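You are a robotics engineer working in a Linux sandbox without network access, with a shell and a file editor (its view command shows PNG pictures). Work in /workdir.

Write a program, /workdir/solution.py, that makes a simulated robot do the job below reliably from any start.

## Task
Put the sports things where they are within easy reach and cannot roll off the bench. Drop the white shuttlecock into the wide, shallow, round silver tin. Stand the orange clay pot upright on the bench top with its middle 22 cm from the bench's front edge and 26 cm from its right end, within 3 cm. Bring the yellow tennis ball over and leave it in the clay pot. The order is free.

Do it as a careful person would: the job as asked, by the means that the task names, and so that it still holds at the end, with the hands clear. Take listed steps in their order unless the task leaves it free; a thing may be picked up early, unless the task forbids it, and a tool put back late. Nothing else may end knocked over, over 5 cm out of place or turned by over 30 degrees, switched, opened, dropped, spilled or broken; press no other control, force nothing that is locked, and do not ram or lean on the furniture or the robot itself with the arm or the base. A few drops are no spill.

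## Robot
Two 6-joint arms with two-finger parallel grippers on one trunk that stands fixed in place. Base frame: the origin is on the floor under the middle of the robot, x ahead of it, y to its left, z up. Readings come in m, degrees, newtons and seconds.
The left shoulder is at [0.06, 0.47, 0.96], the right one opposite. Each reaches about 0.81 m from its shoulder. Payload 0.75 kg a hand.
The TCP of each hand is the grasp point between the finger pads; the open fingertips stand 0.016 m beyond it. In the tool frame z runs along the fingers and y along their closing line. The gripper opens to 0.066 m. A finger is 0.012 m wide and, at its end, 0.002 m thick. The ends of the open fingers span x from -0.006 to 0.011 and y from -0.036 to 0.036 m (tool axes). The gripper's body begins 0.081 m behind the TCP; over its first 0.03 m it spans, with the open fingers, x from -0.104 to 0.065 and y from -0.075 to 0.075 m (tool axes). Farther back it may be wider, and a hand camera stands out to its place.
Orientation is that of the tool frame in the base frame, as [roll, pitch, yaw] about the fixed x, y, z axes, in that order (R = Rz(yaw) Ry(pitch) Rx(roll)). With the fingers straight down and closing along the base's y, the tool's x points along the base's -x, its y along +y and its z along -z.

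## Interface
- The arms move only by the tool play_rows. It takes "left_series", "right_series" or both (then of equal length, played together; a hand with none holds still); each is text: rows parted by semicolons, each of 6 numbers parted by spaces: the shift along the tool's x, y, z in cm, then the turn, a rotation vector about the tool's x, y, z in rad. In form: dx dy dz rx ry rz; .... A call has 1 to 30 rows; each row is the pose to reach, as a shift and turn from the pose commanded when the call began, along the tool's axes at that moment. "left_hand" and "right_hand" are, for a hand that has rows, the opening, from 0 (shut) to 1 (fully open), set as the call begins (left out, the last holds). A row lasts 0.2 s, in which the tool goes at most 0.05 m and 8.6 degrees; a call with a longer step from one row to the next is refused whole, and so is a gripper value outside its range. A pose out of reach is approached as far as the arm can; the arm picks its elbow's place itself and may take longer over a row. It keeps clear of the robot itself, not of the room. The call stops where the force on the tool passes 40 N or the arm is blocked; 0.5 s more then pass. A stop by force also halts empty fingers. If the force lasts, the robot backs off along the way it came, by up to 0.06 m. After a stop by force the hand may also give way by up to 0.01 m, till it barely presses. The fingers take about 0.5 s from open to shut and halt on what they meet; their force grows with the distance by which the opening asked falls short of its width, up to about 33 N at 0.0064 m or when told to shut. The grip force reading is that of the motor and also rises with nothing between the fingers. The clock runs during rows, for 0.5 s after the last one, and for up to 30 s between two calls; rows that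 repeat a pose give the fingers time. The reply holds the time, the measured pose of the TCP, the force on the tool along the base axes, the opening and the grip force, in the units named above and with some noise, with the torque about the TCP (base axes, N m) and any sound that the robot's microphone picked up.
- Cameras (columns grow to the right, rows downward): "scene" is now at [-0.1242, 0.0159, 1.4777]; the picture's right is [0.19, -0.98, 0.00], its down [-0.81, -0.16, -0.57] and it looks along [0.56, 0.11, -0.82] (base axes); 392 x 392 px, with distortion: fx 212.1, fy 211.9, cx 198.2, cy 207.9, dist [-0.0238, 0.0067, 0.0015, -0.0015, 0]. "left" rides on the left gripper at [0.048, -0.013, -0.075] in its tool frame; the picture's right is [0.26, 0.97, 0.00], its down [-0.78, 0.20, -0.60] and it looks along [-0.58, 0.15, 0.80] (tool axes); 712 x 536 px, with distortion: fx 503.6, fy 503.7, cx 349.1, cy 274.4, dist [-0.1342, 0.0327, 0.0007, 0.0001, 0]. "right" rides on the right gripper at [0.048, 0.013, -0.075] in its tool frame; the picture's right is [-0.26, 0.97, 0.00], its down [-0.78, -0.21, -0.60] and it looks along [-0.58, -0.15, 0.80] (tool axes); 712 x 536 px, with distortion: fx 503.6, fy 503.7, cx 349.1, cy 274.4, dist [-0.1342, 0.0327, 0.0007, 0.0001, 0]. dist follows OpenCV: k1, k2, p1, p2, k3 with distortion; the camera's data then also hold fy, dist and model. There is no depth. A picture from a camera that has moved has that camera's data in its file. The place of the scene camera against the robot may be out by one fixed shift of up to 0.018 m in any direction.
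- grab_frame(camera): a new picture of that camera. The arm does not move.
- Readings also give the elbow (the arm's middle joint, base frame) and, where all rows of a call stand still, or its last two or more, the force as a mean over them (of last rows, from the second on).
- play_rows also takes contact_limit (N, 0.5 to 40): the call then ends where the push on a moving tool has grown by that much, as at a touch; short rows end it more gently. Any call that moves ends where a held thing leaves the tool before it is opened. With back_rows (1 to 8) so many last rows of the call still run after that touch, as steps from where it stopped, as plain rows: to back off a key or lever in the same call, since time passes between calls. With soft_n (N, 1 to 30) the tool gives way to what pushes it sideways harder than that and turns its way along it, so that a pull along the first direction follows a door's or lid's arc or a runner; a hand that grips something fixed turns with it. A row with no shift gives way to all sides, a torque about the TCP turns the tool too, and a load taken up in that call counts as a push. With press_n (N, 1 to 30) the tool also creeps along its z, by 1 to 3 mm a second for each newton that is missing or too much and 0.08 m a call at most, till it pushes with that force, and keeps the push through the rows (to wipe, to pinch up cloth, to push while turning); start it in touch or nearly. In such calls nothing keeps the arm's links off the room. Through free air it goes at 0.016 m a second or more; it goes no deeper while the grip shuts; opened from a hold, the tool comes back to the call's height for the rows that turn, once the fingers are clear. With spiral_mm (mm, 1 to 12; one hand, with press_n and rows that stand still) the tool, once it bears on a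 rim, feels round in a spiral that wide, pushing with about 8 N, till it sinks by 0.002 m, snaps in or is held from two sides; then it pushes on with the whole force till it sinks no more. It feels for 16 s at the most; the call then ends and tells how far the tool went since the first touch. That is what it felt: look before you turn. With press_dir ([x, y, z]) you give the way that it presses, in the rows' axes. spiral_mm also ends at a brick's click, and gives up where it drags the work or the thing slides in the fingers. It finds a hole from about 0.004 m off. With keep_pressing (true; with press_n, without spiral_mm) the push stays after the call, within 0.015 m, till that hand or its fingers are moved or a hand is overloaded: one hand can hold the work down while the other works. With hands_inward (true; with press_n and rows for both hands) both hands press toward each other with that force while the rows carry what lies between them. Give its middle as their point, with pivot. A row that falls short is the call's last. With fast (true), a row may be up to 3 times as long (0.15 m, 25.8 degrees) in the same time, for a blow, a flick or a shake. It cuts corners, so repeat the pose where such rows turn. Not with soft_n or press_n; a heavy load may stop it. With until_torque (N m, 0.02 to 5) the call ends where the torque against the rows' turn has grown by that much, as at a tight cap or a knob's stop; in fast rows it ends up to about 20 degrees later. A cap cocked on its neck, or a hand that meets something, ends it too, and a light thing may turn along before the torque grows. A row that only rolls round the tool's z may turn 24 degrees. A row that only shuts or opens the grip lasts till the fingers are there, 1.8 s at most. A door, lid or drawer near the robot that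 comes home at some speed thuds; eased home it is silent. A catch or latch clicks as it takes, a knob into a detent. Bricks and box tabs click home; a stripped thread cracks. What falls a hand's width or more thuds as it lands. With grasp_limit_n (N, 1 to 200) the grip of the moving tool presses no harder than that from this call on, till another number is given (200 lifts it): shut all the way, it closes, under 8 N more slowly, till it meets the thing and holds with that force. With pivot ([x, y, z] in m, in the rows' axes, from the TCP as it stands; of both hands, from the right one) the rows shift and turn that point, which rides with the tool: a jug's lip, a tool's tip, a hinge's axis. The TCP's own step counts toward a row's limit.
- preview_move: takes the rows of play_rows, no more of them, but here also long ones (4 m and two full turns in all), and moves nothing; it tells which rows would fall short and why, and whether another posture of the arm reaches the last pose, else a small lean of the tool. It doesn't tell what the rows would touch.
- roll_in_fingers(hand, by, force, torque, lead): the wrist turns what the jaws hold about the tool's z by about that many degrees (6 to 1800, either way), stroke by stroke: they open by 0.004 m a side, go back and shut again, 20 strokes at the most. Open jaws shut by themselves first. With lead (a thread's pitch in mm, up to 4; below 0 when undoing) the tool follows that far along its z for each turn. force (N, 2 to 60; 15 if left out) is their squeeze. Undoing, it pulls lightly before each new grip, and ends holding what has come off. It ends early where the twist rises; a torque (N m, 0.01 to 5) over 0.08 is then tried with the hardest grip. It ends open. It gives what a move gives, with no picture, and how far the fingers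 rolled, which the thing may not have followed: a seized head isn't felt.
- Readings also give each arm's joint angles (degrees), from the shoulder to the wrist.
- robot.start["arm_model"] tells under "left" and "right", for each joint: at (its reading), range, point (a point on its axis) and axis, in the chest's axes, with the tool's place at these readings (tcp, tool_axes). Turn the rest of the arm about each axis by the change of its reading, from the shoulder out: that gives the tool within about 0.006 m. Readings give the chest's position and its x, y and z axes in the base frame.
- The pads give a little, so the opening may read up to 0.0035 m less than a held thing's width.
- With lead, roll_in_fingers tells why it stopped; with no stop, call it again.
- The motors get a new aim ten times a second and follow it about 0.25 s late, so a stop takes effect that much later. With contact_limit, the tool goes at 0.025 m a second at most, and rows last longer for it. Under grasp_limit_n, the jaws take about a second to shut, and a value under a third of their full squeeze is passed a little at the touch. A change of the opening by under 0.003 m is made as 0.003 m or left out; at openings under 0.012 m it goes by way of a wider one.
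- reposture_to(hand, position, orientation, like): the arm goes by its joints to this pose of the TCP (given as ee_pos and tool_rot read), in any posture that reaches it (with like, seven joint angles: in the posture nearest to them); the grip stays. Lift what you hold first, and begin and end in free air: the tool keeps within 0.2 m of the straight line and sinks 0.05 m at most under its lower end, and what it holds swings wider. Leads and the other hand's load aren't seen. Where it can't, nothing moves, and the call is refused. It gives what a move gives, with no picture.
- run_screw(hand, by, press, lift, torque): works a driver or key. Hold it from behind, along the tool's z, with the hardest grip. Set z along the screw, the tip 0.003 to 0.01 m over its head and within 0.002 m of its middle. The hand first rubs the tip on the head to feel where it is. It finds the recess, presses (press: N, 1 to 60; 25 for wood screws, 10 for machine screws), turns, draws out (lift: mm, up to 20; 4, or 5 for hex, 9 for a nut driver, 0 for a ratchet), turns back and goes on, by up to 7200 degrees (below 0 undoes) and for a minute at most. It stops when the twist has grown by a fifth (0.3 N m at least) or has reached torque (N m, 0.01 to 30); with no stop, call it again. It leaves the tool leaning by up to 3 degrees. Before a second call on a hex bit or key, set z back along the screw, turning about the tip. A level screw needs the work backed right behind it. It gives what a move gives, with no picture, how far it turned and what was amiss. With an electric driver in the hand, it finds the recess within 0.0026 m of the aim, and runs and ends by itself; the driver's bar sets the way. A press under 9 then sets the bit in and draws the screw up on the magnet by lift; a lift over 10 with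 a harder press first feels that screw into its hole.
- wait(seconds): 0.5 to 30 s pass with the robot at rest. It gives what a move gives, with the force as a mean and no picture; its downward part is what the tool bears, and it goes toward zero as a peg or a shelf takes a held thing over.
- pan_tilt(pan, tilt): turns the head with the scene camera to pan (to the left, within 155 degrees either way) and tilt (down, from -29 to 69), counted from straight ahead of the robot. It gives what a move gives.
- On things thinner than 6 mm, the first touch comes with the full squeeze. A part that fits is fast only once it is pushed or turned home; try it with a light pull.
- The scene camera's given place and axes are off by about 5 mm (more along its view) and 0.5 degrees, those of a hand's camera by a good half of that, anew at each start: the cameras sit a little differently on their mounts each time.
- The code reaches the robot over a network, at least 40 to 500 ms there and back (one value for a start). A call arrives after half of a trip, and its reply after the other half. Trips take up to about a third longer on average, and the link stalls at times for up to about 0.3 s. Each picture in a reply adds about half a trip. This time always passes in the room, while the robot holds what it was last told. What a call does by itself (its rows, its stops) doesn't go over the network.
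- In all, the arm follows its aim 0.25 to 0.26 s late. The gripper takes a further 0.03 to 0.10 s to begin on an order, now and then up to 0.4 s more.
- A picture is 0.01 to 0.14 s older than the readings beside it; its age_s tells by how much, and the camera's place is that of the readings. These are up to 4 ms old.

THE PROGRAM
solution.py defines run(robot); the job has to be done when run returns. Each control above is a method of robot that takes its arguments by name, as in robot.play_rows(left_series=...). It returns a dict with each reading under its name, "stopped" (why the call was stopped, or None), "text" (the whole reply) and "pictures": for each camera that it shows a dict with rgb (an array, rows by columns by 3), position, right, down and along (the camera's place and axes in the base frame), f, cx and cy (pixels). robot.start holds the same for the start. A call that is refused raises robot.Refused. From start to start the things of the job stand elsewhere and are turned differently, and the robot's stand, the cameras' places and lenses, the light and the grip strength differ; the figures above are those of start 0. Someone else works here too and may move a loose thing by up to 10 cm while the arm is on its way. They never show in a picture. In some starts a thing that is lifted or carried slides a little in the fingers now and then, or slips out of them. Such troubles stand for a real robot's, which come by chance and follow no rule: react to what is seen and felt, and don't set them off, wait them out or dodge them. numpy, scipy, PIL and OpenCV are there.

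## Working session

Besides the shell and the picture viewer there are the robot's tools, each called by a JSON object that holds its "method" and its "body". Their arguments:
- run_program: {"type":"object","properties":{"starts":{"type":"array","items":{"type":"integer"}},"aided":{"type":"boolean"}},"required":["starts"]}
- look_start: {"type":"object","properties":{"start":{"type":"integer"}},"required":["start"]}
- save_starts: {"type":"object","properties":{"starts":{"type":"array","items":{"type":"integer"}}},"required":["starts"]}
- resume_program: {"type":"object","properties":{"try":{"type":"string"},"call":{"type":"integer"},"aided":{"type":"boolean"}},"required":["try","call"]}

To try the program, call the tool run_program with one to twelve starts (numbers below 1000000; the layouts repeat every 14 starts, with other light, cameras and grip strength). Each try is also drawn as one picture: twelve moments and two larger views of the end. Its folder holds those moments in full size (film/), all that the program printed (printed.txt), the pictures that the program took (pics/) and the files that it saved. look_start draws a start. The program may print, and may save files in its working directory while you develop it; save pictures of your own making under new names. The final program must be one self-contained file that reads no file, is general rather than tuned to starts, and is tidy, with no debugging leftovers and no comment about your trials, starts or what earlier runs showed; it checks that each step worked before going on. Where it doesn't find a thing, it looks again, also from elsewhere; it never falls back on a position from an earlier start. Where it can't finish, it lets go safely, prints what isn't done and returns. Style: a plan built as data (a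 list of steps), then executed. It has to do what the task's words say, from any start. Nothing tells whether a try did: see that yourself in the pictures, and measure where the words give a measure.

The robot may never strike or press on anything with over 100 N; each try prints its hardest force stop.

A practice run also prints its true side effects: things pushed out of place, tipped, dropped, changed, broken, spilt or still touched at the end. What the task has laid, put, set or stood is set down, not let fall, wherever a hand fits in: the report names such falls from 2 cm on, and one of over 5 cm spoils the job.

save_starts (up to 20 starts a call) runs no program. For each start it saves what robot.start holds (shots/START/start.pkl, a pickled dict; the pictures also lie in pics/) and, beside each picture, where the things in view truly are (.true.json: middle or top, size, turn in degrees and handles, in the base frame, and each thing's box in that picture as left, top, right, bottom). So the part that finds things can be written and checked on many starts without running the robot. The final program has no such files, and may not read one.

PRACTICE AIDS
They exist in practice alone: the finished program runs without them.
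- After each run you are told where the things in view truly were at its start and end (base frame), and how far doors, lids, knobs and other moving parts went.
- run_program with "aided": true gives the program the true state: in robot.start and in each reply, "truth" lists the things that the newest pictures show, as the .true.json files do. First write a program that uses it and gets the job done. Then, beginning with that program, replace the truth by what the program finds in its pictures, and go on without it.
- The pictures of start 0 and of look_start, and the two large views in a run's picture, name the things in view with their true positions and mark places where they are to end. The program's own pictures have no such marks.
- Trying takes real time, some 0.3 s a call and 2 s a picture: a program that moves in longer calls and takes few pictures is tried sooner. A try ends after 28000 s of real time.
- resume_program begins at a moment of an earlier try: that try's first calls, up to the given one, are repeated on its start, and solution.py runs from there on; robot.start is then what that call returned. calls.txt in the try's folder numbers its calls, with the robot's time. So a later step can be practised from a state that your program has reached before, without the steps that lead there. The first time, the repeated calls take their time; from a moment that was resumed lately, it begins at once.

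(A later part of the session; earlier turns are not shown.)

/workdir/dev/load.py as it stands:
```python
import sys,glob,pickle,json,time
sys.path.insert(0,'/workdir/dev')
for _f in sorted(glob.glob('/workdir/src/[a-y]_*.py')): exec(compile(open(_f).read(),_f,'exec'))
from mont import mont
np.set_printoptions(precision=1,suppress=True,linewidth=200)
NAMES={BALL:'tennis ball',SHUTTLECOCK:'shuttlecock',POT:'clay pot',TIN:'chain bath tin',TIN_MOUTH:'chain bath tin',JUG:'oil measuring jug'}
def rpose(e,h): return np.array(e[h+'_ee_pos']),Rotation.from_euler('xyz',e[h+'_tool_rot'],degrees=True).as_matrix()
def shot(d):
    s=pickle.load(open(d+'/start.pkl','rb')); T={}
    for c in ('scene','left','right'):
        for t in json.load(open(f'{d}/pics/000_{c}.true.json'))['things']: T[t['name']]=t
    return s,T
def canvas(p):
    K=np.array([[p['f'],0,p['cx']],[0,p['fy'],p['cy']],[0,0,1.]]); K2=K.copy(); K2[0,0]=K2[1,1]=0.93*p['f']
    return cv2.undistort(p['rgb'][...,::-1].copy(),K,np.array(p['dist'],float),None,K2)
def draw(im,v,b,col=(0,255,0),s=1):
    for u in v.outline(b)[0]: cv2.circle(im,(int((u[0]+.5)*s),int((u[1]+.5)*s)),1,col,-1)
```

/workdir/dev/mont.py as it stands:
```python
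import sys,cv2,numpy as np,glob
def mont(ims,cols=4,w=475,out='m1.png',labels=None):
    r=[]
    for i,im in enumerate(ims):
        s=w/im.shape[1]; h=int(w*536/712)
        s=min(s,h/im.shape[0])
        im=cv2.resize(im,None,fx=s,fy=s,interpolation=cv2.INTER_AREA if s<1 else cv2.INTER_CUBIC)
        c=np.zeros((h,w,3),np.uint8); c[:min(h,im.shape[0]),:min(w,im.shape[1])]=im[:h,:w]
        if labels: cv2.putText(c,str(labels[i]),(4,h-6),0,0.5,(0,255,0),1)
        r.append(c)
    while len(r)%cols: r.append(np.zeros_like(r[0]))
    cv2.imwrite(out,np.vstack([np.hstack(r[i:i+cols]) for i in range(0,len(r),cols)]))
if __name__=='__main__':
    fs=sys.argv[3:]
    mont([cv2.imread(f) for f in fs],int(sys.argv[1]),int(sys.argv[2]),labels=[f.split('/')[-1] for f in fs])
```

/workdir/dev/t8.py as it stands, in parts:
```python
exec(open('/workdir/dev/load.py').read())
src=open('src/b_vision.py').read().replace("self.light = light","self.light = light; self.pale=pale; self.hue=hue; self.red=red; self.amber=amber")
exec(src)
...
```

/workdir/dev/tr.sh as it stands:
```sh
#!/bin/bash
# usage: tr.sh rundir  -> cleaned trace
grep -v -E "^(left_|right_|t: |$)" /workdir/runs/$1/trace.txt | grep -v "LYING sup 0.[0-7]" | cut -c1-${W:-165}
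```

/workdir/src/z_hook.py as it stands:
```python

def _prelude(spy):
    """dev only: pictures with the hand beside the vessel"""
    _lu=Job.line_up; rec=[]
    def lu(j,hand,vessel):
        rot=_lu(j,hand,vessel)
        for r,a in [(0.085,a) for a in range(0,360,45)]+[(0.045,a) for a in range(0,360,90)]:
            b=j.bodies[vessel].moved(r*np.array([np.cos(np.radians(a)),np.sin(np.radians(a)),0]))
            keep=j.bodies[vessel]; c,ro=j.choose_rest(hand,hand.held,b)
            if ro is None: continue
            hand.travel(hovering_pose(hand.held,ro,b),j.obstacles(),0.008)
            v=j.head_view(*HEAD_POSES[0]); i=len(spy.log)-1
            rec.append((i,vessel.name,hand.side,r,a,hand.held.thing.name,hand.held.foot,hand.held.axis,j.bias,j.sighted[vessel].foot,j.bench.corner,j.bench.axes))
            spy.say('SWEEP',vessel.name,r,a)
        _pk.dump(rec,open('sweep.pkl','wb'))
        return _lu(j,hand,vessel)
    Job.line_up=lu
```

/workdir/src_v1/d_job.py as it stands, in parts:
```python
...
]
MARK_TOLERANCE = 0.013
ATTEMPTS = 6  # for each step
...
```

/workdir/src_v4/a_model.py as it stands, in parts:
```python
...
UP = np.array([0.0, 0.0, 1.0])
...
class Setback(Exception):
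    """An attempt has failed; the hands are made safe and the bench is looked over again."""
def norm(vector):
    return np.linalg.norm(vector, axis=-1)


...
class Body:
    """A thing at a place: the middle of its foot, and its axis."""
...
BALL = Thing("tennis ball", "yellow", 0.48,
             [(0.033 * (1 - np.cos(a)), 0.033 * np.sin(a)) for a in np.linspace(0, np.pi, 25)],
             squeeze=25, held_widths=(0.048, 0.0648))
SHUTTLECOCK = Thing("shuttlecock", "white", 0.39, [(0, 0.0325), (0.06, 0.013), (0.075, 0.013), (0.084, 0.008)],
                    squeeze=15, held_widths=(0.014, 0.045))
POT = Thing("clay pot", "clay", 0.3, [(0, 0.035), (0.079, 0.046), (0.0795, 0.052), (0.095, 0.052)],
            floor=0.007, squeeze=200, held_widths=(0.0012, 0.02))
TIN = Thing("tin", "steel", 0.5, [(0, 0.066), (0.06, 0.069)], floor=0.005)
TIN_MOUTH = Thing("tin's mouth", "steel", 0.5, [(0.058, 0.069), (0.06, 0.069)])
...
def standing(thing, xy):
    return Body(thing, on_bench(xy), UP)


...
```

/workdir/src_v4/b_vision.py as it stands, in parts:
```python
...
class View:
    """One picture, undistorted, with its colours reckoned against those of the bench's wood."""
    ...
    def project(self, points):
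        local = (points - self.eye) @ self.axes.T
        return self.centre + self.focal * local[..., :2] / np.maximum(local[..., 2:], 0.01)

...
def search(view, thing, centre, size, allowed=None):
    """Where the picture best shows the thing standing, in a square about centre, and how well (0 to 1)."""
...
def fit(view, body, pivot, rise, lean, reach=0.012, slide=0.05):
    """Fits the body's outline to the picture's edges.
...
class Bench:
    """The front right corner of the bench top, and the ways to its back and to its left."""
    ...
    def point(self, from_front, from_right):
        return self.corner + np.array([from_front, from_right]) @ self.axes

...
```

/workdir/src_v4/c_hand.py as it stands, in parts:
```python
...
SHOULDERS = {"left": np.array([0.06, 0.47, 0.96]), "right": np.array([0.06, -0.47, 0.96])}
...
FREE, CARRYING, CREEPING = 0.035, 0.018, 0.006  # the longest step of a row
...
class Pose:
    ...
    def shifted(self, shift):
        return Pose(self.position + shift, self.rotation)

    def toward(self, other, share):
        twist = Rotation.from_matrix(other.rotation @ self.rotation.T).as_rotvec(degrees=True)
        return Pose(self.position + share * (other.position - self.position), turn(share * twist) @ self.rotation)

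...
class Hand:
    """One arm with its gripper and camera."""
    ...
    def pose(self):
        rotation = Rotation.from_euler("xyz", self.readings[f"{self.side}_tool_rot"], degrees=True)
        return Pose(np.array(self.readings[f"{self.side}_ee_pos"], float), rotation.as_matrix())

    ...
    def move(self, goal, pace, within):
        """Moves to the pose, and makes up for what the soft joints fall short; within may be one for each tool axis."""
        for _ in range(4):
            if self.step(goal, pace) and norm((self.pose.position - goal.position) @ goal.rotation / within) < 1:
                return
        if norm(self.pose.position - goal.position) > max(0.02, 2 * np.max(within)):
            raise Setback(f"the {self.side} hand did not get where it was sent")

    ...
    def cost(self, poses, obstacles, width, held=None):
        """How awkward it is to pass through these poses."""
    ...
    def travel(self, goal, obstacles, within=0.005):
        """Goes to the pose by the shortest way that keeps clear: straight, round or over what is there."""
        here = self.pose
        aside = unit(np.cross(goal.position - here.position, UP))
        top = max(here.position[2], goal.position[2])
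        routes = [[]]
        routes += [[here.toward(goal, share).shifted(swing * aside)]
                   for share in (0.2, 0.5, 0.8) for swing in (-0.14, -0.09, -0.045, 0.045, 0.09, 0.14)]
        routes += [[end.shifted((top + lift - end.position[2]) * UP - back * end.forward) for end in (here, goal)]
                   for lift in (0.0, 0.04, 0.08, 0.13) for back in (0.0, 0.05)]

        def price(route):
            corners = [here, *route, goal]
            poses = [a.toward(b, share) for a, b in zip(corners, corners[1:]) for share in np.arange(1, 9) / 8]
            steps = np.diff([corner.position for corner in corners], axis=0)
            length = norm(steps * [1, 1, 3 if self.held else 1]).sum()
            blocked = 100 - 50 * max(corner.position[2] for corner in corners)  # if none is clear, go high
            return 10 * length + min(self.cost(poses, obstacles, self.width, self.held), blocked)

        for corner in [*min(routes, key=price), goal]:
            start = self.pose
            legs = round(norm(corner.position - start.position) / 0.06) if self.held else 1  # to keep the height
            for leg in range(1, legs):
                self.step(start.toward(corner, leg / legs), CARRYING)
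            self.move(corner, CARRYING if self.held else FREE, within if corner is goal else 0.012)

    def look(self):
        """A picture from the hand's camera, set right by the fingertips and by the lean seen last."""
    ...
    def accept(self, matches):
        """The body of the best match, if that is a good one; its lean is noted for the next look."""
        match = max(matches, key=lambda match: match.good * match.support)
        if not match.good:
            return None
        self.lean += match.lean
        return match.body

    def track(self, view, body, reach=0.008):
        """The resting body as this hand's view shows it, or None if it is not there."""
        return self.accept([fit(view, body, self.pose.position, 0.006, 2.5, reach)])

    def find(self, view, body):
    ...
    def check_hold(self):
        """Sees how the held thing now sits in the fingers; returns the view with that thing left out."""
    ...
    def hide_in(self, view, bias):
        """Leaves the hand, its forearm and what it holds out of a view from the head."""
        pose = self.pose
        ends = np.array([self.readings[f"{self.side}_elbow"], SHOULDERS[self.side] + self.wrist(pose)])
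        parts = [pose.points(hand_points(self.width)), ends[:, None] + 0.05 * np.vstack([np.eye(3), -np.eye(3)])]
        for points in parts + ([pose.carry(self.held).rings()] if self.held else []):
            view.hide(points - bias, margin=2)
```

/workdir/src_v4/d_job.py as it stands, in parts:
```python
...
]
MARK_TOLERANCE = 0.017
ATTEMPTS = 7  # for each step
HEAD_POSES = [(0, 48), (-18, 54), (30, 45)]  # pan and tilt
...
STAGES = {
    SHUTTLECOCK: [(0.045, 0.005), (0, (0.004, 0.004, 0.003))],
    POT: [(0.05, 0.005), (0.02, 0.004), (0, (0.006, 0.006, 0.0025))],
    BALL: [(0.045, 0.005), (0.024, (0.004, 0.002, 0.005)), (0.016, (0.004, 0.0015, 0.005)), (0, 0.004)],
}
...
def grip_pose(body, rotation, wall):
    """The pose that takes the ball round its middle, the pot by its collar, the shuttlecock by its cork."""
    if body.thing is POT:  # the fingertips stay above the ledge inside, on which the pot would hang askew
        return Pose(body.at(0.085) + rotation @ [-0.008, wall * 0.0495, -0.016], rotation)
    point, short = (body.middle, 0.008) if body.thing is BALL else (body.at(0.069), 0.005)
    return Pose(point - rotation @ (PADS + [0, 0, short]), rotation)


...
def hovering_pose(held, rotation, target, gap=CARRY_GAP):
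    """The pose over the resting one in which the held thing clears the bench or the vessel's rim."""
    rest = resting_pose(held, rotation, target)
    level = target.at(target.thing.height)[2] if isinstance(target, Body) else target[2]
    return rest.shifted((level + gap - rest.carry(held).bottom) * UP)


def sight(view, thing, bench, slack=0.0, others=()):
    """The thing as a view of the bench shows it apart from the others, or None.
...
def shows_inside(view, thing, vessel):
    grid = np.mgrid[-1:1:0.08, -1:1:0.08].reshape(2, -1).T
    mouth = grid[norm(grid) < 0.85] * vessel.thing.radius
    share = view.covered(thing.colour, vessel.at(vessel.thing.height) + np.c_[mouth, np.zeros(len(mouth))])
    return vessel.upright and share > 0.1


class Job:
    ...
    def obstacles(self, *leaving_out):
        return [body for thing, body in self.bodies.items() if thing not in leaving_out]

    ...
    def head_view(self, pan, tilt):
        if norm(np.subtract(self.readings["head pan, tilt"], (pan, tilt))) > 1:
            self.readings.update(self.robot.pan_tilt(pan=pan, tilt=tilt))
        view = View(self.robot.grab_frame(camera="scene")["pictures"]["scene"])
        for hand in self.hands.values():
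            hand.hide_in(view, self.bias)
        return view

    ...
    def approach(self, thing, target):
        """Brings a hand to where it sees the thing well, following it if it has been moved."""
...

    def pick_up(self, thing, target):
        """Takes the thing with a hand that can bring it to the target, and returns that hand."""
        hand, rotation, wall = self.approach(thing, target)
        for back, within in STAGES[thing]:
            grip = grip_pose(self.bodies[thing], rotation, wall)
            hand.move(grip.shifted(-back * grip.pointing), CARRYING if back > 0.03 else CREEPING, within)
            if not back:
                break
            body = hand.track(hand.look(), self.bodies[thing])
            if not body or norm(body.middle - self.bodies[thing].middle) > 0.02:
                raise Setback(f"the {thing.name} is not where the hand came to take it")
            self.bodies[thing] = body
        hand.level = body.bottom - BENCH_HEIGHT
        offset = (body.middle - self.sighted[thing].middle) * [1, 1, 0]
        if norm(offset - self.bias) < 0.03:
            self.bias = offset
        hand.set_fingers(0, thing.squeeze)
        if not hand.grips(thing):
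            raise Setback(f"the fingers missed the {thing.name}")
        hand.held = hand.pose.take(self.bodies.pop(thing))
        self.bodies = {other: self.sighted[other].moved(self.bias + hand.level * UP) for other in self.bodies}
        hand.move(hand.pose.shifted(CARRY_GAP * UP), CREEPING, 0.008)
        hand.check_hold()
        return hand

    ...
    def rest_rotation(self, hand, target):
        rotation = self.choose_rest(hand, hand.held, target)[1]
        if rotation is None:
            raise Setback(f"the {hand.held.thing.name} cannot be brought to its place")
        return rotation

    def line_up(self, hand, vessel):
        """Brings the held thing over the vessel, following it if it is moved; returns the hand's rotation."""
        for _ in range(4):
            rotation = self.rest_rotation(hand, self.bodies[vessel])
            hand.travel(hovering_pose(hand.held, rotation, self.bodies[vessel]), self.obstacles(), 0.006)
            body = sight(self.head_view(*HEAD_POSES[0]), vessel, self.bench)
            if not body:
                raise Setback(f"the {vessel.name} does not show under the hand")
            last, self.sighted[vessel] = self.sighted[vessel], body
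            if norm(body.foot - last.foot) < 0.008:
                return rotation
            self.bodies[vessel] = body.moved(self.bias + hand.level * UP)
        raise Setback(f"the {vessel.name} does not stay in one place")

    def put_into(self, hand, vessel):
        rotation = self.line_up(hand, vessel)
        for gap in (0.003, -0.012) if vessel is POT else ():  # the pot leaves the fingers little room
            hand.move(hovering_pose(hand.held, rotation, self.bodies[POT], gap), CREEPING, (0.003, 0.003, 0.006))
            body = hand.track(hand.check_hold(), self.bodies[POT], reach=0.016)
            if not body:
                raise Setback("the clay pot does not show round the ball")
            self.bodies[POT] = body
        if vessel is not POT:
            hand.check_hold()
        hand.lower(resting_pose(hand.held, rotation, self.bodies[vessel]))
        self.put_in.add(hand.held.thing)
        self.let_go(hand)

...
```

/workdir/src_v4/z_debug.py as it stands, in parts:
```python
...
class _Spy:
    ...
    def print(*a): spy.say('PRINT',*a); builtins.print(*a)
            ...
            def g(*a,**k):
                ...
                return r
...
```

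```bash
cd /workdir && W=175 dev/tr.sh 015_start3004 | awk '/attempt tennis/{c++} c>=1' | grep -v -E "^  #|search (tin|jug|clay|shut)|fit (tin|jug)|inside" | head -50; echo; W=175 dev/tr.sh 015_start3005 | grep -B28 -A12 "was stopped" | cut -c1-200; W=175 dev/tr.sh 015_start3007 | grep -B6 -A2 "slipped" | cut -c1-170
```

```text
> attempt tennis ball into the clay pot
> pick_up
> approach
  PIC 26 right
    search tennis ball [407.5 179.7] 0.56
    fit tennis ball   sup 1.00 view 1.00 at [396.8 151.2 893.1] chg [-2.7 -0.4  0.1] lean [0.3 0.3] err [-14.2   4.2   0.1]
    fit tennis ball   sup 1.00 view 1.00 at [396.6 151.6 893.2] chg [-11.  -28.    0.2] lean [0.2 0.1] err [-14.4   4.6   0.2]
    choice right tilt 50 yaw 61 0
  PIC 27 right
    fit tennis ball   sup 0.37 view 0.87 at [402.1 151.5 890.7] chg [ 5.3  0.3 -2.4] lean [-0.6  0.4] err [-8.9  4.5 -2.3]
PRINT Setback: the tennis ball is not where the hand came to take it
> let_go tilt 50
> survey
  PIC 28 scene
    fit clay pot   sup 1.00 view 1.00 at [415.2 -87.5 907.5] chg [-3.2  0.1  0. ] lean [0. 0.] err [ 5.2 -0.5  0.5]
    search tennis ball [414.4 148.5] 0.76
    fit tennis ball   sup 0.97 view 0.76 at [411.5 148.9 893. ] chg [-2.9  0.5  0. ] lean [0. 0.] err [0.5 1.9 0. ]
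    mark [414.4 -96.6] bias [-11.6   2.9   0. ]
> attempt tennis ball into the clay pot
> pick_up
> approach
  PIC 29 right
    search tennis ball [403.9 167.8] 0.56
    fit tennis ball   sup 1.00 view 1.00 at [398.  149.5 893. ] chg [-2.  -2.3  0. ] lean [0.1 0.3] err [-13.    2.5   0. ]
    fit tennis ball   sup 1.00 view 1.00 at [397.7 149.8 893.1] chg [ -6.2 -18.1   0.1] lean [0.  0.1] err [-13.3   2.8   0.1]
    choice right tilt 50 yaw 61 0
  PIC 30 right
    fit tennis ball   sup 0.39 view 0.80 at [401.3 150.5 890.3] chg [ 3.3  1.  -2.7] lean [-0.6  0.4] err [-9.7  3.5 -2.7]
PRINT Setback: the tennis ball is not where the hand came to take it
> let_go tilt 50
> survey
  PIC 31 scene
    fit clay pot   sup 1.00 view 1.00 at [415.3 -87.7 907.5] chg [-3.1 -0.1  0. ] lean [0. 0.] err [ 5.3 -0.7  0.5]
    search tennis ball [414.4 148.5] 0.76
    fit tennis ball   sup 0.96 view 0.77 at [410.8 148.2 893. ] chg [-3.7 -0.3  0. ] lean [0. 0.] err [-0.2  1.2  0. ]
    mark [414.4 -96.6] bias [-11.6   2.9   0. ]
> attempt tennis ball into the clay pot
> pick_up
> approach
  PIC 32 right
    search tennis ball [407.2 171.1] 0.56
    fit tennis ball   sup 0.99 view 1.00 at [398.4 150.  893. ] chg [-0.8 -1.1  0. ] lean [0.1 0.2] err [-12.6   3.    0. ]
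    fit tennis ball   sup 0.99 view 1.00 at [398.6 149.8 893.2] chg [ -8.6 -21.3   0.2] lean [0.1 0.3] err [-12.4   2.8   0.2]
    choice right tilt 50 yaw 61 0
  PIC 33 right
    fit tennis ball   sup 0.40 view 0.77 at [399.  148.8 890.4] chg [ 0.7 -1.2 -2.6] lean [-0.5  0.4] err [-12.    1.8  -2.6]
PRINT Setback: the tennis ball is not where the hand came to take it
> let_go tilt 50
> survey
  PIC 34 scene

    fit tennis ball   sup 1.00 view 1.00 at [422.  101.7 893. ] chg [-2.2 -0.5  0. ] lean [0. 0.] err [27.  -0.3  0. ]
    mark [ 431.1 -106.3] bias [-25.    3.8  -0. ]
> attempt clay pot onto its mark
> pick_up
> approach
  #61 t138 r n10 d [-129.   142.3  115.5] p [ 347.4 -259.2 1049.7] F [0.4, 0.0, 6.4] w 0.0659 0.0 s334 
  PIC 24 right
    search clay pot [ 658.4 -230.3] 0.72
    fit clay pot   sup 0.99 view 1.00 at [ 666.1 -225.2  906.5] chg [-24.3 -10.9  -1. ] lean [-1.3  0.6] err [ -4.9 -19.2  -0.5]
    fit clay pot   sup 0.99 view 1.00 at [ 666.5 -225.3  906.3] chg [ 8.1  5.  -1.2] lean [-1.3  0.6] err [ -4.5 -19.3  -0.7]
  #62 t140 r n5 d [-69.7  -4.6  77.6] p [ 448.8 -249.8 1038.9] F [-11.8, -8.1, -6.5] w 0.0659 0.0 s422 
  PIC 25 right
    search clay pot [ 674.5 -217.3] 0.70
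    fit clay pot   sup 1.00 view 1.00 at [ 666.2 -218.7  904.6] chg [-0.3  6.6 -1.7] lean [ 0.7 -0.8] err [ -4.8 -12.7  -2.4]
    fit clay pot   sup 1.00 view 1.00 at [ 666.4 -218.7  905. ] chg [-8.1 -1.4 -1.3] lean [ 0.7 -0.6] err [ -4.6 -12.7  -2. ]
    choice right tilt 35 yaw 7 -1
  #63 t145 r n16 d [-133.1  -45.3  138.4] p [ 641.6 -270.7 1001.7] F [-22.8, -8.8, -6.1] w 0.0659 0.1 s545 
  PIC 26 right
    fit clay pot   sup 0.97 view 0.23 at [ 670.9 -212.4  906.2] chg [4.8 6.2 1.6] lean [0.7 0.1] err [-0.1 -6.4 -0.8]
  #64 t148 r n9 d [-4.7  4.7 32.3] p [ 662.8 -264.   976.5] F [-23.3, -10.0, -3.8] w 0.0659 0.0 s556 
  PIC 27 right
    fit clay pot   sup 1.00 view 0.20 at [ 670.2 -211.9  906.6] chg [-0.7  0.6  0.4] lean [ 0.1 -0.3] err [-0.8 -5.9 -0.4]
  #65 t150 r n6 d [-0.7  1.4 18.4] p [ 674.8 -259.8  961.6] F [-24.3, -8.6, -2.5] w 0.0659 0.1 s563 
  #66 t152 r n6 d [0. 0. 0.] p [ 676.7 -259.2  962.6] F [-0.5, -0.2, 3.0] w 0.0052 33.3 s563 
  #67 t155 r n8 d [-16.3   0.1 -22.8] p [ 673.3 -261.2  973.7] F [-25.7, -9.5, -11.6] w 0.0044 32.6 s569 
      TRUTH clay pot [0.667, -0.211, 0.915] tilt 4
  #68 t156 r n5 d [-12.4   1.5 -12. ] p [ 671.8 -259.6  976.6] F [-9.5, -3.7, -3.4] w 0.0044 33.1 s570 stopped in row 3 (right hand): the force on the tool passed its limit at
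      TRUTH clay pot [0.665, -0.209, 0.918] tilt 3
PRINT Setback: the right hand was stopped: stopped in row 3 (right hand): the force on the tool passed its limit at 40 N (the readings are from after the stop); the commanded 
> put_down
  #69 t158 r n6 d [ 50.4   7.7 -42. ] p [ 608.4 -260.5  967. ] F [22.0, 9.0, -2.3] w 0.0044 33.3 s510 
      TRUTH clay pot [0.592, -0.212, 0.909] tilt 2
  #70 t160 r n7 d [ 41.1  21.4 -55.1] p [ 538.8 -260.5  991.5] F [19.6, 7.7, -2.3] w 0.0044 33.3 s453 
      TRUTH clay pot [0.516, -0.216, 0.932] tilt 4
  PIC 28 right
    fit clay pot held  sup 0.94 view 0.14 at [ 512.4 -221.3  933.4] chg [-2.3 -1.2 -1.4] lean [-1.9  0.5] err [-3.6 -5.3  1.4]
  #71 t161 r n4 d [ 2.4  0.9 12.9] p [ 541.9 -257.2  993.9] F [7.8, 2.5, 2.4] w 0.0044 32.5 s452 
      TRUTH clay pot [0.521, -0.212, 0.934] tilt 5
  #72 t163 r n4 d [ 6.3 -0.5 10.3] p [ 541.5 -256.8  987.2] F [-10.9, -3.9, -3.8] w 0.0044 32.9 s452 
      TRUTH clay pot [0.519, -0.211, 0.927] tilt 4
  #73 t164 r n4 d [ 6.  -1.1 10.5] p [ 544.3 -255.2  977.2] F [-2.8, -0.1, 3.0] w 0.0044 33.2 s452 
  #29 t68 l n6 d [ 49.1  11.4 -27.9] p [ 519.7  161.5 1031.5] F [20.0, -13.1, 3.6] w 0.0262 12.0 s531 
      TRUTH shuttlecock [0.518, 0.162, 0.992] tilt 10
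  PIC 14 scene
SWEEP tin 0.045 90
  #30 t70 l n6 d [ 12.  -62.6  -1.8] p [ 481.   122.6 1028. ] F [-1.0, -0.1, -1.0] w 0.0 15.7 s524 stopped in row 5 (left hand): the held thing left the tool; the command
      TRUTH shuttlecock [0.526, 0.108, 0.882] tilt 105
PRINT Setback: the shuttlecock slipped out of the fingers
> let_go tilt 25
  #31 t73 l n6 d [0. 0. 0.] p [ 480.8  122.2 1028.2] F [-5.8, 4.1, -4.2] w 0.0658 0.1 s525 
--
  #45 t108 r n6 d [ 28.1  46.5 -18.2] p [ 587.2 -270.9  995.8] F [24.2, 7.7, 0.5] w 0.0053 20.4 s509 
      TRUTH clay pot [0.572, -0.228, 0.93] tilt 2
  #46 t110 r n6 d [ 25.2  51.9 -14.9] p [ 538.2 -238.7  997.4] F [19.4, 8.4, -1.9] w 0.0053 21.1 s480 
      TRUTH clay pot [0.519, -0.198, 0.931] tilt 2
  #47 t112 r n6 d [ 20.7  52.9 -12.7] p [ 507.7 -220.5 1002.4] F [-7.1, -4.0, -3.6] w 0.0 15.3 s464 stopped in row 3 (right hand): the held thing left the tool; the comma
      TRUTH clay pot [0.514, -0.207, 0.907] tilt 0
PRINT Setback: the clay pot slipped out of the fingers
> let_go tilt 31
  #48 t114 r n6 d [0. 0. 0.] p [ 508.4 -220.4 1002.6] F [-3.1, -0.9, -1.9] w 0.066 0.1 s464 
--
      TRUTH tennis ball [0.414, -0.133, 1.008] tilt 38
  PIC 45 scene
    search clay pot [ 417.  -131.4] 0.61
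    fit clay pot   sup 0.98 view 0.77 at [ 417.8 -130.2  907.5] chg [0.8 1.2 0. ] lean [0. 0.] err [-1.2  6.8  0.5]
  #116 t255 r n7 d [ 0.4  0.2 26.7] p [ 411.4 -122.9 1009.2] F [4.0, 4.6, 2.7] w 0.0 16.3 s554 stopped in row 6 (right hand): the held thing left the tool; the commanded 
      TRUTH tennis ball [0.42, -0.138, 0.898] tilt 58
PRINT Setback: the tennis ball slipped out of the fingers
> let_go tilt 0
  #117 t258 r n6 d [0. 0. 0.] p [ 411.4 -123.  1009. ] F [3.3, 3.4, 2.7] w 0.066 0.0 s554 
```

```bash
cd /workdir && cat > dev/t25.py <<'EOF'
exec(open('/workdir/dev/load.py').read())
TH={t.name:t for t in (BALL,SHUTTLECOCK,POT,TIN)}
ims=[]
for run in sorted(glob.glob('runs/015_*')):
    log,fits=pickle.load(open(run+'/log.pkl','rb'))
    try: rec=pickle.load(open(run+'/sweep.pkl','rb'))
    except Exception as e: print(run,e); continue
    for i,ve,side,r,a,hn,hf,ha,bias,foot,co,ax in rec:
        e=log[i]; v=View(e[2]); B=Bench(co,ax)
        for s in SHOULDERS:
            h=Hand(None,s,e[0]); h.held=Body(TH[hn],hf,ha) if s==side else None; h.hide_in(v,bias)
        th=TH[ve]; g,sc=search(v,TIN_MOUTH if th is TIN else th,B.point(.28,.55),.65,B.holds); m=fit(v,g,g.foot,0,0); b=sight(v,th,B)
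        print(run[-4:],ve,r,a,'score %.2f'%sc,'err',(g.foot-foot)[:2]*1000,'fit sup %.2f view %.2f'%(m.support,m.in_view),(m.body.foot-foot)[:2]*1000,'sight',b and (b.upright,round(1000*norm(b.foot-foot))))
        if not(b and b.upright and norm(b.foot-foot)<0.008):
            im=canvas(e[2]); im[v.seen<.5]//=2; im=cv2.resize(im,None,fx=5,fy=5,interpolation=cv2.INTER_CUBIC); draw(im,v,m.body,s=5); c=(v.project((foot+[0,0,.06])[None])[0]*5).astype(int)
            ims.append(im[c[1]-220:c[1]+160,c[0]-250:c[0]+250].copy())
if ims: mont(ims,5,380,out='/workdir/m1.png')
EOF
python3 dev/t25.py
```

```text
3001 tin 0.085 0 score 0.80 err [4.  1.3] fit sup 0.84 view 1.00 [2.3 0.8] sight (np.True_, 2)
3001 tin 0.085 45 score 0.80 err [4.  1.3] fit sup 0.85 view 0.98 [ 3.  -0.5] sight (np.True_, 3)
3001 tin 0.085 90 score 0.78 err [4.  1.3] fit sup 0.86 view 0.89 [ 3.  -0.3] sight (np.True_, 3)
3001 tin 0.085 135 score 0.75 err [4.  5.3] fit sup 0.79 view 0.80 [ 3.2 -4.7] sight (np.True_, 6)
3001 tin 0.085 180 score 0.35 err [ -0.  -38.7] fit sup 0.67 view 0.54 [ -2.6 -46.3] sight None
3001 tin 0.085 225 score 0.56 err [-8.  17.3] fit sup 0.97 view 0.48 [-7.7  9.5] sight (np.True_, 12)
3001 tin 0.085 270 score 0.83 err [ 4.  -2.7] fit sup 0.88 view 0.72 [0.9 0.5] sight (np.True_, 1)
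3001 tin 0.085 315 score 0.79 err [4.  1.3] fit sup 0.88 view 1.00 [2.4 1. ] sight (np.True_, 3)
3001 tin 0.045 0 score 0.88 err [4.  1.3] fit sup 1.00 view 0.75 [1.5 1.2] sight (np.True_, 2)
3001 tin 0.045 90 score 0.85 err [4.  1.3] fit sup 0.95 view 0.76 [ 2.7 -1.9] sight (np.True_, 3)
3001 tin 0.045 180 score 0.45 err [-0.  -2.7] fit sup 0.91 view 0.73 [-8.6  1.3] sight None
3001 tin 0.045 270 score 0.87 err [ 8.  -2.7] fit sup 0.93 view 0.66 [ 1.3 -1.1] sight (np.True_, 2)
3001 clay pot 0.085 0 score 0.69 err [ 5.  -1.4] fit sup 1.00 view 1.00 [ 1.7 -1.2] sight (np.True_, 2)
3001 clay pot 0.085 45 score 0.68 err [ 5.  -1.4] fit sup 1.00 view 1.00 [ 1.5 -0.7] sight (np.True_, 2)
3001 clay pot 0.085 90 score 0.68 err [ 1.  -1.4] fit sup 0.93 view 0.93 [ 0.  -0.9] sight (np.True_, 1)
3001 clay pot 0.085 135 score 0.64 err [-3.  -5.4] fit sup 0.99 view 0.57 [-0.9 -1.9] sight (np.True_, 2)
3001 clay pot 0.085 180 score 0.28 err [-31.   14.6] fit sup 0.81 view 0.35 [-1.1  0.6] sight None
3001 clay pot 0.085 225 score 0.64 err [ 1.  -1.4] fit sup 0.97 view 0.77 [0.1 0. ] sight (np.True_, 0)
3001 clay pot 0.085 270 score 0.69 err [ 5.  -5.4] fit sup 1.00 view 1.00 [ 2.6 -1.5] sight (np.True_, 3)
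3001 clay pot 0.085 315 score 0.68 err [ 5.  -1.4] fit sup 1.00 view 1.00 [ 2.5 -1. ] sight (np.True_, 3)
3001 clay pot 0.045 0 score 0.68 err [ 5.  -1.4] fit sup 0.92 view 1.00 [ 0.8 -0.3] sight (np.True_, 1)
3001 clay pot 0.045 90 score 0.66 err [ 1.  -1.4] fit sup 0.99 view 0.79 [-0.1 -0.8] sight (np.True_, 1)
3001 clay pot 0.045 180 score 0.54 err [-23.    6.6] fit sup 0.92 view 0.58 [-1.4 -0.8] sight (np.True_, 2)
3001 clay pot 0.045 270 score 0.67 err [ 5.  -1.4] fit sup 0.98 view 0.85 [1.3 0.1] sight (np.True_, 1)
3004 tin 0.085 0 score 0.77 err [ 1.3 -0.9] fit sup 0.81 view 1.00 [ 0.4 -0.5] sight (np.True_, 1)
3004 tin 0.085 45 score 0.79 err [ 1.3 -0.9] fit sup 0.81 view 1.00 [ 1.1 -0.5] sight (np.True_, 1)
3004 tin 0.085 90 score 0.78 err [ 1.3 -0.9] fit sup 0.81 view 0.91 [ 0.8 -0.9] sight (np.True_, 1)
3004 tin 0.085 135 score 0.74 err [ 1.3 -0.9] fit sup 0.78 view 0.80 [ 1.8 -3.2] sight (np.True_, 4)
3004 tin 0.085 180 score 0.35 err [ -82.7 -528.9] fit sup 0.18 view 1.00 [ -90.4 -506.9] sight None
3004 tin 0.085 225 score 0.59 err [-14.7  19.1] fit sup 0.95 view 0.47 [-11.6   6.3] sight (np.True_, 13)
3004 tin 0.085 270 score 0.80 err [ 1.3 -0.9] fit sup 0.82 view 0.70 [-1.6  0. ] sight (np.True_, 2)
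3004 tin 0.085 315 score 0.77 err [ 1.3 -0.9] fit sup 0.81 view 1.00 [ 0.6 -0.9] sight (np.True_, 1)
3004 tin 0.045 0 score 0.86 err [ 1.3 -0.9] fit sup 0.91 view 0.81 [-0.2 -0.7] sight (np.True_, 1)
3004 tin 0.045 90 score 0.86 err [ 1.3 -0.9] fit sup 0.93 view 0.79 [ 0.9 -1. ] sight (np.True_, 1)
3004 tin 0.045 180 score 0.64 err [ 1.3 -0.9] fit sup 0.93 view 0.78 [-2.5  2.1] sight (np.True_, 3)
3004 tin 0.045 270 score 0.79 err [ 5.3 -0.9] fit sup 0.80 view 0.74 [-2.6  0.1] sight (np.True_, 3)
3004 clay pot 0.085 0 score 0.69 err [5.  0.1] fit sup 1.00 view 1.00 [2.1 0.2] sight (np.True_, 2)
3004 clay pot 0.085 90 score 0.68 err [ 5.  -3.9] fit sup 0.94 view 0.98 [ 0.7 -0.6] sight (np.True_, 1)
3004 clay pot 0.085 135 score 0.63 err [-7.  -3.9] fit sup 0.96 view 0.59 [ 0.3 -1.4] sight (np.True_, 1)
3004 clay pot 0.085 180 score 0.31 err [-39.    4.1] fit sup 0.86 view 0.36 [-0.3  1.4] sight (np.True_, 1)
3004 clay pot 0.085 225 score 0.66 err [5.  0.1] fit sup 1.00 view 0.70 [0.6 0.9] sight (np.True_, 1)
3004 clay pot 0.085 270 score 0.68 err [ 5.  -3.9] fit sup 1.00 view 1.00 [ 1.8 -0.2] sight (np.True_, 2)
3004 clay pot 0.085 315 score 0.69 err [5.  0.1] fit sup 1.00 view 1.00 [ 1.9 -0.1] sight (np.True_, 2)
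3004 clay pot 0.045 0 score 0.68 err [5.  0.1] fit sup 0.91 view 1.00 [1.4 0.1] sight (np.True_, 1)
3004 clay pot 0.045 90 score 0.67 err [5.  0.1] fit sup 0.99 view 0.78 [ 0.3 -0.2] sight (np.True_, 0)
3004 clay pot 0.045 180 score 0.55 err [-23.    4.1] fit sup 0.98 view 0.62 [-1.3 -0.2] sight (np.True_, 1)
3004 clay pot 0.045 270 score 0.67 err [5.  0.1] fit sup 0.98 view 0.82 [1.2 0.6] sight (np.True_, 1)
3005 tin 0.085 0 score 0.73 err [ 4.1 -0.6] fit sup 0.74 view 1.00 [ 0.4 -1. ] sight (np.True_, 1)
3005 tin 0.085 45 score 0.76 err [ 4.1 -0.6] fit sup 0.85 view 0.93 [ 2.6 -1.1] sight (np.True_, 3)
3005 tin 0.085 90 score 0.75 err [ 0.1 -4.6] fit sup 0.79 view 0.92 [ 3.1 -1.5] sight (np.True_, 3)
3005 tin 0.085 135 score 0.72 err [ 0.1 -0.6] fit sup 0.80 view 0.78 [ 4.1 -3.5] sight (np.True_, 5)
3005 tin 0.085 180 score 0.45 err [  8.1 -32.6] fit sup 0.48 view 0.75 [  2.7 -77.2] sight None
3005 tin 0.085 225 score 0.45 err [-31.9  11.4] fit sup 0.58 view 0.64 [-59.8  17.4] sight None
3005 tin 0.085 270 score 0.75 err [ 0.1 -4.6] fit sup 0.76 view 0.74 [-2.3  0.1] sight (np.True_, 2)
3005 tin 0.085 315 score 0.71 err [ 0.1 -4.6] fit sup 0.70 view 0.97 [-1.3 -0.2] sight (np.True_, 1)
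3005 tin 0.045 0 score 0.81 err [ 4.1 -0.6] fit sup 0.91 view 0.78 [ 0.2 -0.2] sight (np.True_, 0)
3005 tin 0.045 90 score 0.82 err [ 4.1 -0.6] fit sup 0.93 view 0.74 [ 2.3 -1.1] sight (np.True_, 3)
3005 tin 0.045 180 score 0.44 err [ 0.1 -4.6] fit sup 0.92 view 0.70 [-12.7   1.3] sight None
3005 tin 0.045 270 score 0.76 err [ 4.1 -0.6] fit sup 0.81 view 0.65 [-1.8 -0. ] sight (np.True_, 2)
3005 clay pot 0.085 0 score 0.68 err [ 9.1 -1.3] fit sup 1.00 view 1.00 [ 5.7 -1.4] sight (np.True_, 6)
3005 clay pot 0.085 45 score 0.67 err [ 9.1 -1.3] fit sup 1.00 view 1.00 [ 4.9 -1.3] sight (np.True_, 5)
3005 clay pot 0.085 90 score 0.68 err [ 5.1 -1.3] fit sup 0.97 view 0.89 [ 2.5 -1.3] sight (np.True_, 3)
3005 clay pot 0.085 135 score 0.58 err [ 1.1 -5.3] fit sup 0.99 view 0.57 [ 0.7 -1.7] sight (np.True_, 2)
3005 clay pot 0.085 180 score 0.29 err [-34.9   6.7] fit sup 0.79 view 0.39 [-1.3  1.5] sight None
3005 clay pot 0.085 225 score 0.64 err [ 5.1 -1.3] fit sup 0.99 view 0.70 [1.9 0.8] sight (np.True_, 2)
3005 clay pot 0.085 270 score 0.67 err [ 9.1 -5.3] fit sup 0.99 view 1.00 [ 4.  -1.3] sight (np.True_, 4)
3005 clay pot 0.085 315 score 0.68 err [ 9.1 -5.3] fit sup 1.00 view 1.00 [ 5.  -1.7] sight (np.True_, 5)
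3005 clay pot 0.045 0 score 0.67 err [ 9.1 -1.3] fit sup 0.95 view 0.91 [ 3.4 -0.5] sight (np.True_, 3)
3005 clay pot 0.045 90 score 0.65 err [ 5.1 -1.3] fit sup 0.99 view 0.76 [ 1.  -0.8] sight (np.True_, 1)
3005 clay pot 0.045 180 score 0.53 err [-18.9   2.7] fit sup 0.85 view 0.64 [-0.9 -0. ] sight (np.True_, 1)
3005 clay pot 0.045 270 score 0.66 err [ 9.1 -1.3] fit sup 0.97 view 0.81 [2.6 0.3] sight (np.True_, 3)
3007 tin 0.085 0 score 0.80 err [7.1 1.7] fit sup 0.83 view 1.00 [1.7 0.1] sight (np.True_, 2)
3007 tin 0.085 45 score 0.81 err [7.1 1.7] fit sup 0.88 view 0.98 [ 3.1 -1.3] sight (np.True_, 3)
3007 tin 0.085 90 score 0.78 err [7.1 1.7] fit sup 0.86 view 0.91 [ 2.6 -2.3] sight (np.True_, 3)
3007 tin 0.085 135 score 0.77 err [3.1 5.7] fit sup 0.85 view 0.76 [ 3.5 -4.9] sight (np.True_, 6)
3007 tin 0.085 180 score 0.34 err [-256.9 -518.3] fit sup 0.17 view 1.00 [-257.1 -492.4] sight None
3007 tin 0.085 225 score 0.64 err [-4.9 13.7] fit sup 0.95 view 0.50 [-4.7 13.3] sight (np.True_, 14)
3007 tin 0.085 270 score 0.86 err [ 7.1 -2.3] fit sup 0.92 view 0.68 [0.4 0.2] sight (np.True_, 0)
3007 tin 0.085 315 score 0.79 err [7.1 1.7] fit sup 0.89 view 1.00 [1.9 0.1] sight (np.True_, 2)
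3007 tin 0.045 0 score 0.87 err [7.1 1.7] fit sup 0.97 view 0.80 [0.9 1.2] sight (np.True_, 1)
3007 tin 0.045 90 score 0.86 err [7.1 1.7] fit sup 0.99 view 0.76 [ 2.8 -1.2] sight (np.True_, 3)
3007 clay pot 0.085 0 score 0.68 err [ 7.3 -1.2] fit sup 1.00 view 1.00 [ 1.2 -0.1] sight (np.True_, 1)
3007 clay pot 0.085 45 score 0.67 err [ 3.3 -1.2] fit sup 1.00 view 1.00 [0.8 0. ] sight (np.True_, 1)
3007 clay pot 0.085 90 score 0.68 err [ 3.3 -5.2] fit sup 0.96 view 1.00 [-0.8 -1.2] sight (np.True_, 1)
3007 clay pot 0.085 135 score 0.64 err [ 3.3 -5.2] fit sup 0.99 view 0.59 [ 0.  -1.3] sight (np.True_, 1)
3007 clay pot 0.085 180 score 0.18 err [-28.7  18.8] fit sup 0.76 view 0.37 [-1.2  1.9] sight None
3007 clay pot 0.085 225 score 0.65 err [ 3.3 -1.2] fit sup 0.96 view 0.76 [-0.4 -0.7] sight (np.True_, 1)
3007 clay pot 0.085 270 score 0.68 err [ 7.3 -5.2] fit sup 1.00 view 1.00 [ 2.  -0.5] sight (np.True_, 2)
3007 clay pot 0.085 315 score 0.69 err [ 7.3 -5.2] fit sup 1.00 view 1.00 [ 2.6 -0.7] sight (np.True_, 3)
3007 clay pot 0.045 0 score 0.66 err [ 3.3 -1.2] fit sup 1.00 view 0.89 [0.1 0.5] sight (np.True_, 0)
3007 clay pot 0.045 90 score 0.66 err [ 3.3 -1.2] fit sup 0.96 view 0.81 [-0.3 -0.5] sight (np.True_, 1)
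3007 clay pot 0.045 180 score 0.45 err [-20.7   2.8] fit sup 0.91 view 0.67 [-0.3 -0.8] sight (np.True_, 1)
3007 clay pot 0.045 270 score 0.63 err [ 7.3 -1.2] fit sup 0.99 view 0.85 [1.2 0.2] sight (np.True_, 1)
```

```bash
cd /workdir && rm src/z_hook.py && python3 - <<'EOF'
def sub(f,a,b):
    s=open(f).read(); assert s.count(a)==1,(f,a,s.count(a)); open(f,'w').write(s.replace(a,b))
A,B,C,D='src/a_model.py','src/b_vision.py','src/c_hand.py','src/d_job.py'
sub(C,'''    def track(self, view, body, reach=0.008):
        """The resting body as this hand's view shows it, or None if it is not there."""
        return self.accept([fit(view, body, self.pose.position, 0.006, 2.5, reach)])
''','''    def track(self, view, body):
        """The resting body as this hand's view shows it, or None if it is not about there."""
        return self.accept([fit(view, body, self.pose.position, 0.006, 2.5, reach) for reach in (0.008, 0.02)])
''')
sub(C,'''        routes = [[]]
        routes += [[here.toward(goal, share).shifted(swing * aside)]
                   for share in (0.2, 0.5, 0.8) for swing in (-0.14, -0.09, -0.045, 0.045, 0.09, 0.14)]
        routes += [[end.shifted((top + lift - end.position[2]) * UP - back * end.forward) for end in (here, goal)]
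                   for lift in (0.0, 0.04, 0.08, 0.13) for back in (0.0, 0.05)]
''','''        level = [[here.toward(goal, share).shifted(swing * aside)]
                 for share in (0.2, 0.5, 0.8) for swing in (-0.14, -0.09, -0.045, 0.045, 0.09, 0.14)]
        over = [[end.shifted((top + lift - end.position[2]) * UP - back * end.forward)
                 for end, back in zip((here, goal), backs)]
                for lift in (0.0, 0.04, 0.08, 0.13) for backs in product((0.0, 0.05), repeat=2)]
        # What is carried up rises first, so that it also clears a vessel that has been moved into its way.
        routes = over if self.held and top > here.position[2] + 0.04 else [[], *level, *over]
''')
sub(D,'MARK_TOLERANCE = 0.017','MARK_TOLERANCE = 0.013')
sub(D,'''    return vessel.upright and share > 0.1
''','''    return vessel.upright and share > (0.1 if vessel.thing is TIN else 0.03)  # the tin has glints
''')
sub(D,'''    def pick_up(self, thing, target):
        """Takes the thing with a hand that can bring it to the target, and returns that hand."""
        hand, rotation, wall = self.approach(thing, target)
        for back, within in STAGES[thing]:
            grip = grip_pose(self.bodies[thing], rotation, wall)
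            hand.move(grip.shifted(-back * grip.pointing), CARRYING if back > 0.03 else CREEPING, within)
            if not back:
                break
            body = hand.track(hand.look(), self.bodies[thing])
            if not body or norm(body.middle - self.bodies[thing].middle) > 0.02:
                raise Setback(f"the {thing.name} is not where the hand came to take it")
            self.bodies[thing] = body
        hand.level''','''    def close_in(self, hand, thing, rotation, wall, back, within):
        """Goes to so far short of the grip, anew if the camera then shows the thing somewhat off."""
        for _ in range(3):
            guess = self.bodies[thing]
            grip = grip_pose(guess, rotation, wall)
            hand.move(grip.shifted(-back * grip.pointing), CARRYING if back > 0.03 else CREEPING, within)
            body = hand.track(hand.look(), guess) if back else guess
            if not body or norm(body.middle - guess.middle) > 0.03:
                break
            self.bodies[thing] = body
            if norm(body.middle - guess.middle) < 0.012:
                return
        raise Setback(f"the {thing.name} is not where the hand came to take it")

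    def pick_up(self, thing, target):
        """Takes the thing with a hand that can bring it to the target, and returns that hand."""
        hand, rotation, wall = self.approach(thing, target)
        for back, within in STAGES[thing]:
            self.close_in(hand, thing, rotation, wall, back, within)
        body = self.bodies[thing]
        hand.level''')
sub(D,'''    def line_up(self, hand, vessel):
        """Brings the held thing over the vessel, following it if it is moved; returns the hand's rotation."""
        for _ in range(4):
            rotation = self.rest_rotation(hand, self.bodies[vessel])
            hand.travel(hovering_pose(hand.held, rotation, self.bodies[vessel]), self.obstacles(), 0.006)
            body = sight(self.head_view(*HEAD_POSES[0]), vessel, self.bench)
            if not body:
                raise Setback(f"the {vessel.name} does not show under the hand")
            last, self.sighted[vessel] = self.sighted[vessel], body
''','''    def sight_upright(self, vessel):
        body = sight(self.head_view(*HEAD_POSES[0]), vessel, self.bench)
        return body if body and body.upright else None

    def line_up(self, hand, vessel):
        """Brings the held thing over the vessel, following it if it is moved; returns the hand's rotation."""
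        for _ in range(5):
            rotation = self.rest_rotation(hand, self.bodies[vessel])
            hover = hovering_pose(hand.held, rotation, self.bodies[vessel])
            hand.travel(hover, self.obstacles(), 0.006)
            body = self.sight_upright(vessel)
            if not body:  # the hand may hide it from the head
                aside = min((hover.shifted([0, side, 0]) for side in (-0.12, 0.12)),
                            key=lambda pose: hand.cost([pose], self.obstacles(), hand.width, hand.held))
                hand.travel(aside, self.obstacles(), 0.012)
                body = self.sight_upright(vessel)
            if not body:
                raise Setback(f"the {vessel.name} does not show where it was")
            last, self.sighted[vessel] = self.sighted[vessel], body
''')
sub(D,'hand.track(hand.check_hold(), self.bodies[POT], reach=0.016)','hand.track(hand.check_hold(), self.bodies[POT])')
EOF
sed -n '/def line_up/,/def put_down/p' src/d_job.py
cat > dev/t26.py <<'EOF'
exec(open('/workdir/dev/load.py').read())
# replay of close hand views: track from a guess that is off in many directions
import collections,re
R=collections.defaultdict(list); rng=np.random.default_rng(0)
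class Rb:
    def grab_frame(s,camera): return {'pictures':{camera:s.p}}
for run in sorted(glob.glob('runs/015_*')+glob.glob('runs/012_*')):
    log,fits=pickle.load(open(run+'/log.pkl','rb')); L=open(run+'/trace.txt').read().split('\n')
    for k,l in enumerate(L):
        m=re.match(r'  PIC (\d+) (left|right)',l)
        if not m or not L[k+1].startswith('    fit') or 'held' in L[k+1] or 'LYING' in L[k+1]: continue
        e=log[int(m[1])]; th=[t for t in (BALL,POT,SHUTTLECOCK) if t.name in L[k+1]][0]
        rb=Rb(); rb.p=e[2]; h=Hand(rb,m[2],e[0]); v=h.look()
        t=np.array(e[3][NAMES[th]]['centre'])
        ref=h.track(v,standing(th,t)); h.lean*=0
        if not ref: print(run,m[1],th.name,'no ref'); continue
        for d in (0.007,0.014,0.022):
            a=rng.uniform(0,7); b=h.track(v,standing(th,ref.foot+d*np.array([np.cos(a),np.sin(a),0]))); h.lean*=0
            R[th.name,d].append(norm(b.middle-ref.middle)*1000 if b else -1)
for k,a in sorted(R.items()):
    a=np.array(a); print(k,len(a),'fail',(a<0).sum(),'err',np.sort(a)[-5:],np.median(a))
EOF
time python3 dev/t26.py
```

```text
    def line_up(self, hand, vessel):
        """Brings the held thing over the vessel, following it if it is moved; returns the hand's rotation."""
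        for _ in range(5):
            rotation = self.rest_rotation(hand, self.bodies[vessel])
            hover = hovering_pose(hand.held, rotation, self.bodies[vessel])
            hand.travel(hover, self.obstacles(), 0.006)
            body = self.sight_upright(vessel)
            if not body:  # the hand may hide it from the head
                aside = min((hover.shifted([0, side, 0]) for side in (-0.12, 0.12)),
                            key=lambda pose: hand.cost([pose], self.obstacles(), hand.width, hand.held))
                hand.travel(aside, self.obstacles(), 0.012)
                body = self.sight_upright(vessel)
            if not body:
                raise Setback(f"the {vessel.name} does not show where it was")
            last, self.sighted[vessel] = self.sighted[vessel], body
            if norm(body.foot - last.foot) < 0.008:
                return rotation
            self.bodies[vessel] = body.moved(self.bias + hand.level * UP)
        raise Setback(f"the {vessel.name} does not stay in one place")

    def put_into(self, hand, vessel):
        rotation = self.line_up(hand, vessel)
        for gap in (0.003, -0.012) if vessel is POT else ():  # the pot leaves the fingers little room
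            hand.move(hovering_pose(hand.held, rotation, self.bodies[POT], gap), CREEPING, (0.003, 0.003, 0.006))
            body = hand.track(hand.check_hold(), self.bodies[POT])
            if not body:
                raise Setback("the clay pot does not show round the ball")
            self.bodies[POT] = body
        if vessel is not POT:
            hand.check_hold()
        hand.lower(resting_pose(hand.held, rotation, self.bodies[vessel]))
        self.put_in.add(hand.held.thing)
        self.let_go(hand)

    def put_down(self, hand, spot):
runs/012_start2014 2 shuttlecock no ref
('clay pot', 0.007) 27 fail 0 err [1.1 1.2 1.4 2.  2.6] 0.5479789185260694
('clay pot', 0.014) 27 fail 0 err [1.7 2.  2.3 2.5 3.1] 0.7984265656730647
('clay pot', 0.022) 27 fail 5 err [1.5 1.7 1.8 1.8 2.3] 0.4198713005283307
('shuttlecock', 0.007) 10 fail 0 err [0.2 0.2 0.2 0.2 0.4] 0.12314972196768098
('shuttlecock', 0.014) 10 fail 0 err [0.3 0.5 0.6 0.8 1.7] 0.3051037715164898
('shuttlecock', 0.022) 10 fail 1 err [0.5 0.5 0.6 0.8 1.2] 0.3822784373226499
('tennis ball', 0.007) 53 fail 0 err [0.3 0.3 0.3 0.6 1.1] 0.08556206001042521
('tennis ball', 0.014) 53 fail 0 err [0.5 0.6 1.  1.  1.7] 0.12116372620096531
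('tennis ball', 0.022) 53 fail 9 err [ 0.5  0.7  1.4  1.6 37.7] 0.09627768318621328
real	1m52.452s
user	1m50.243s
sys	0m1.636s
```

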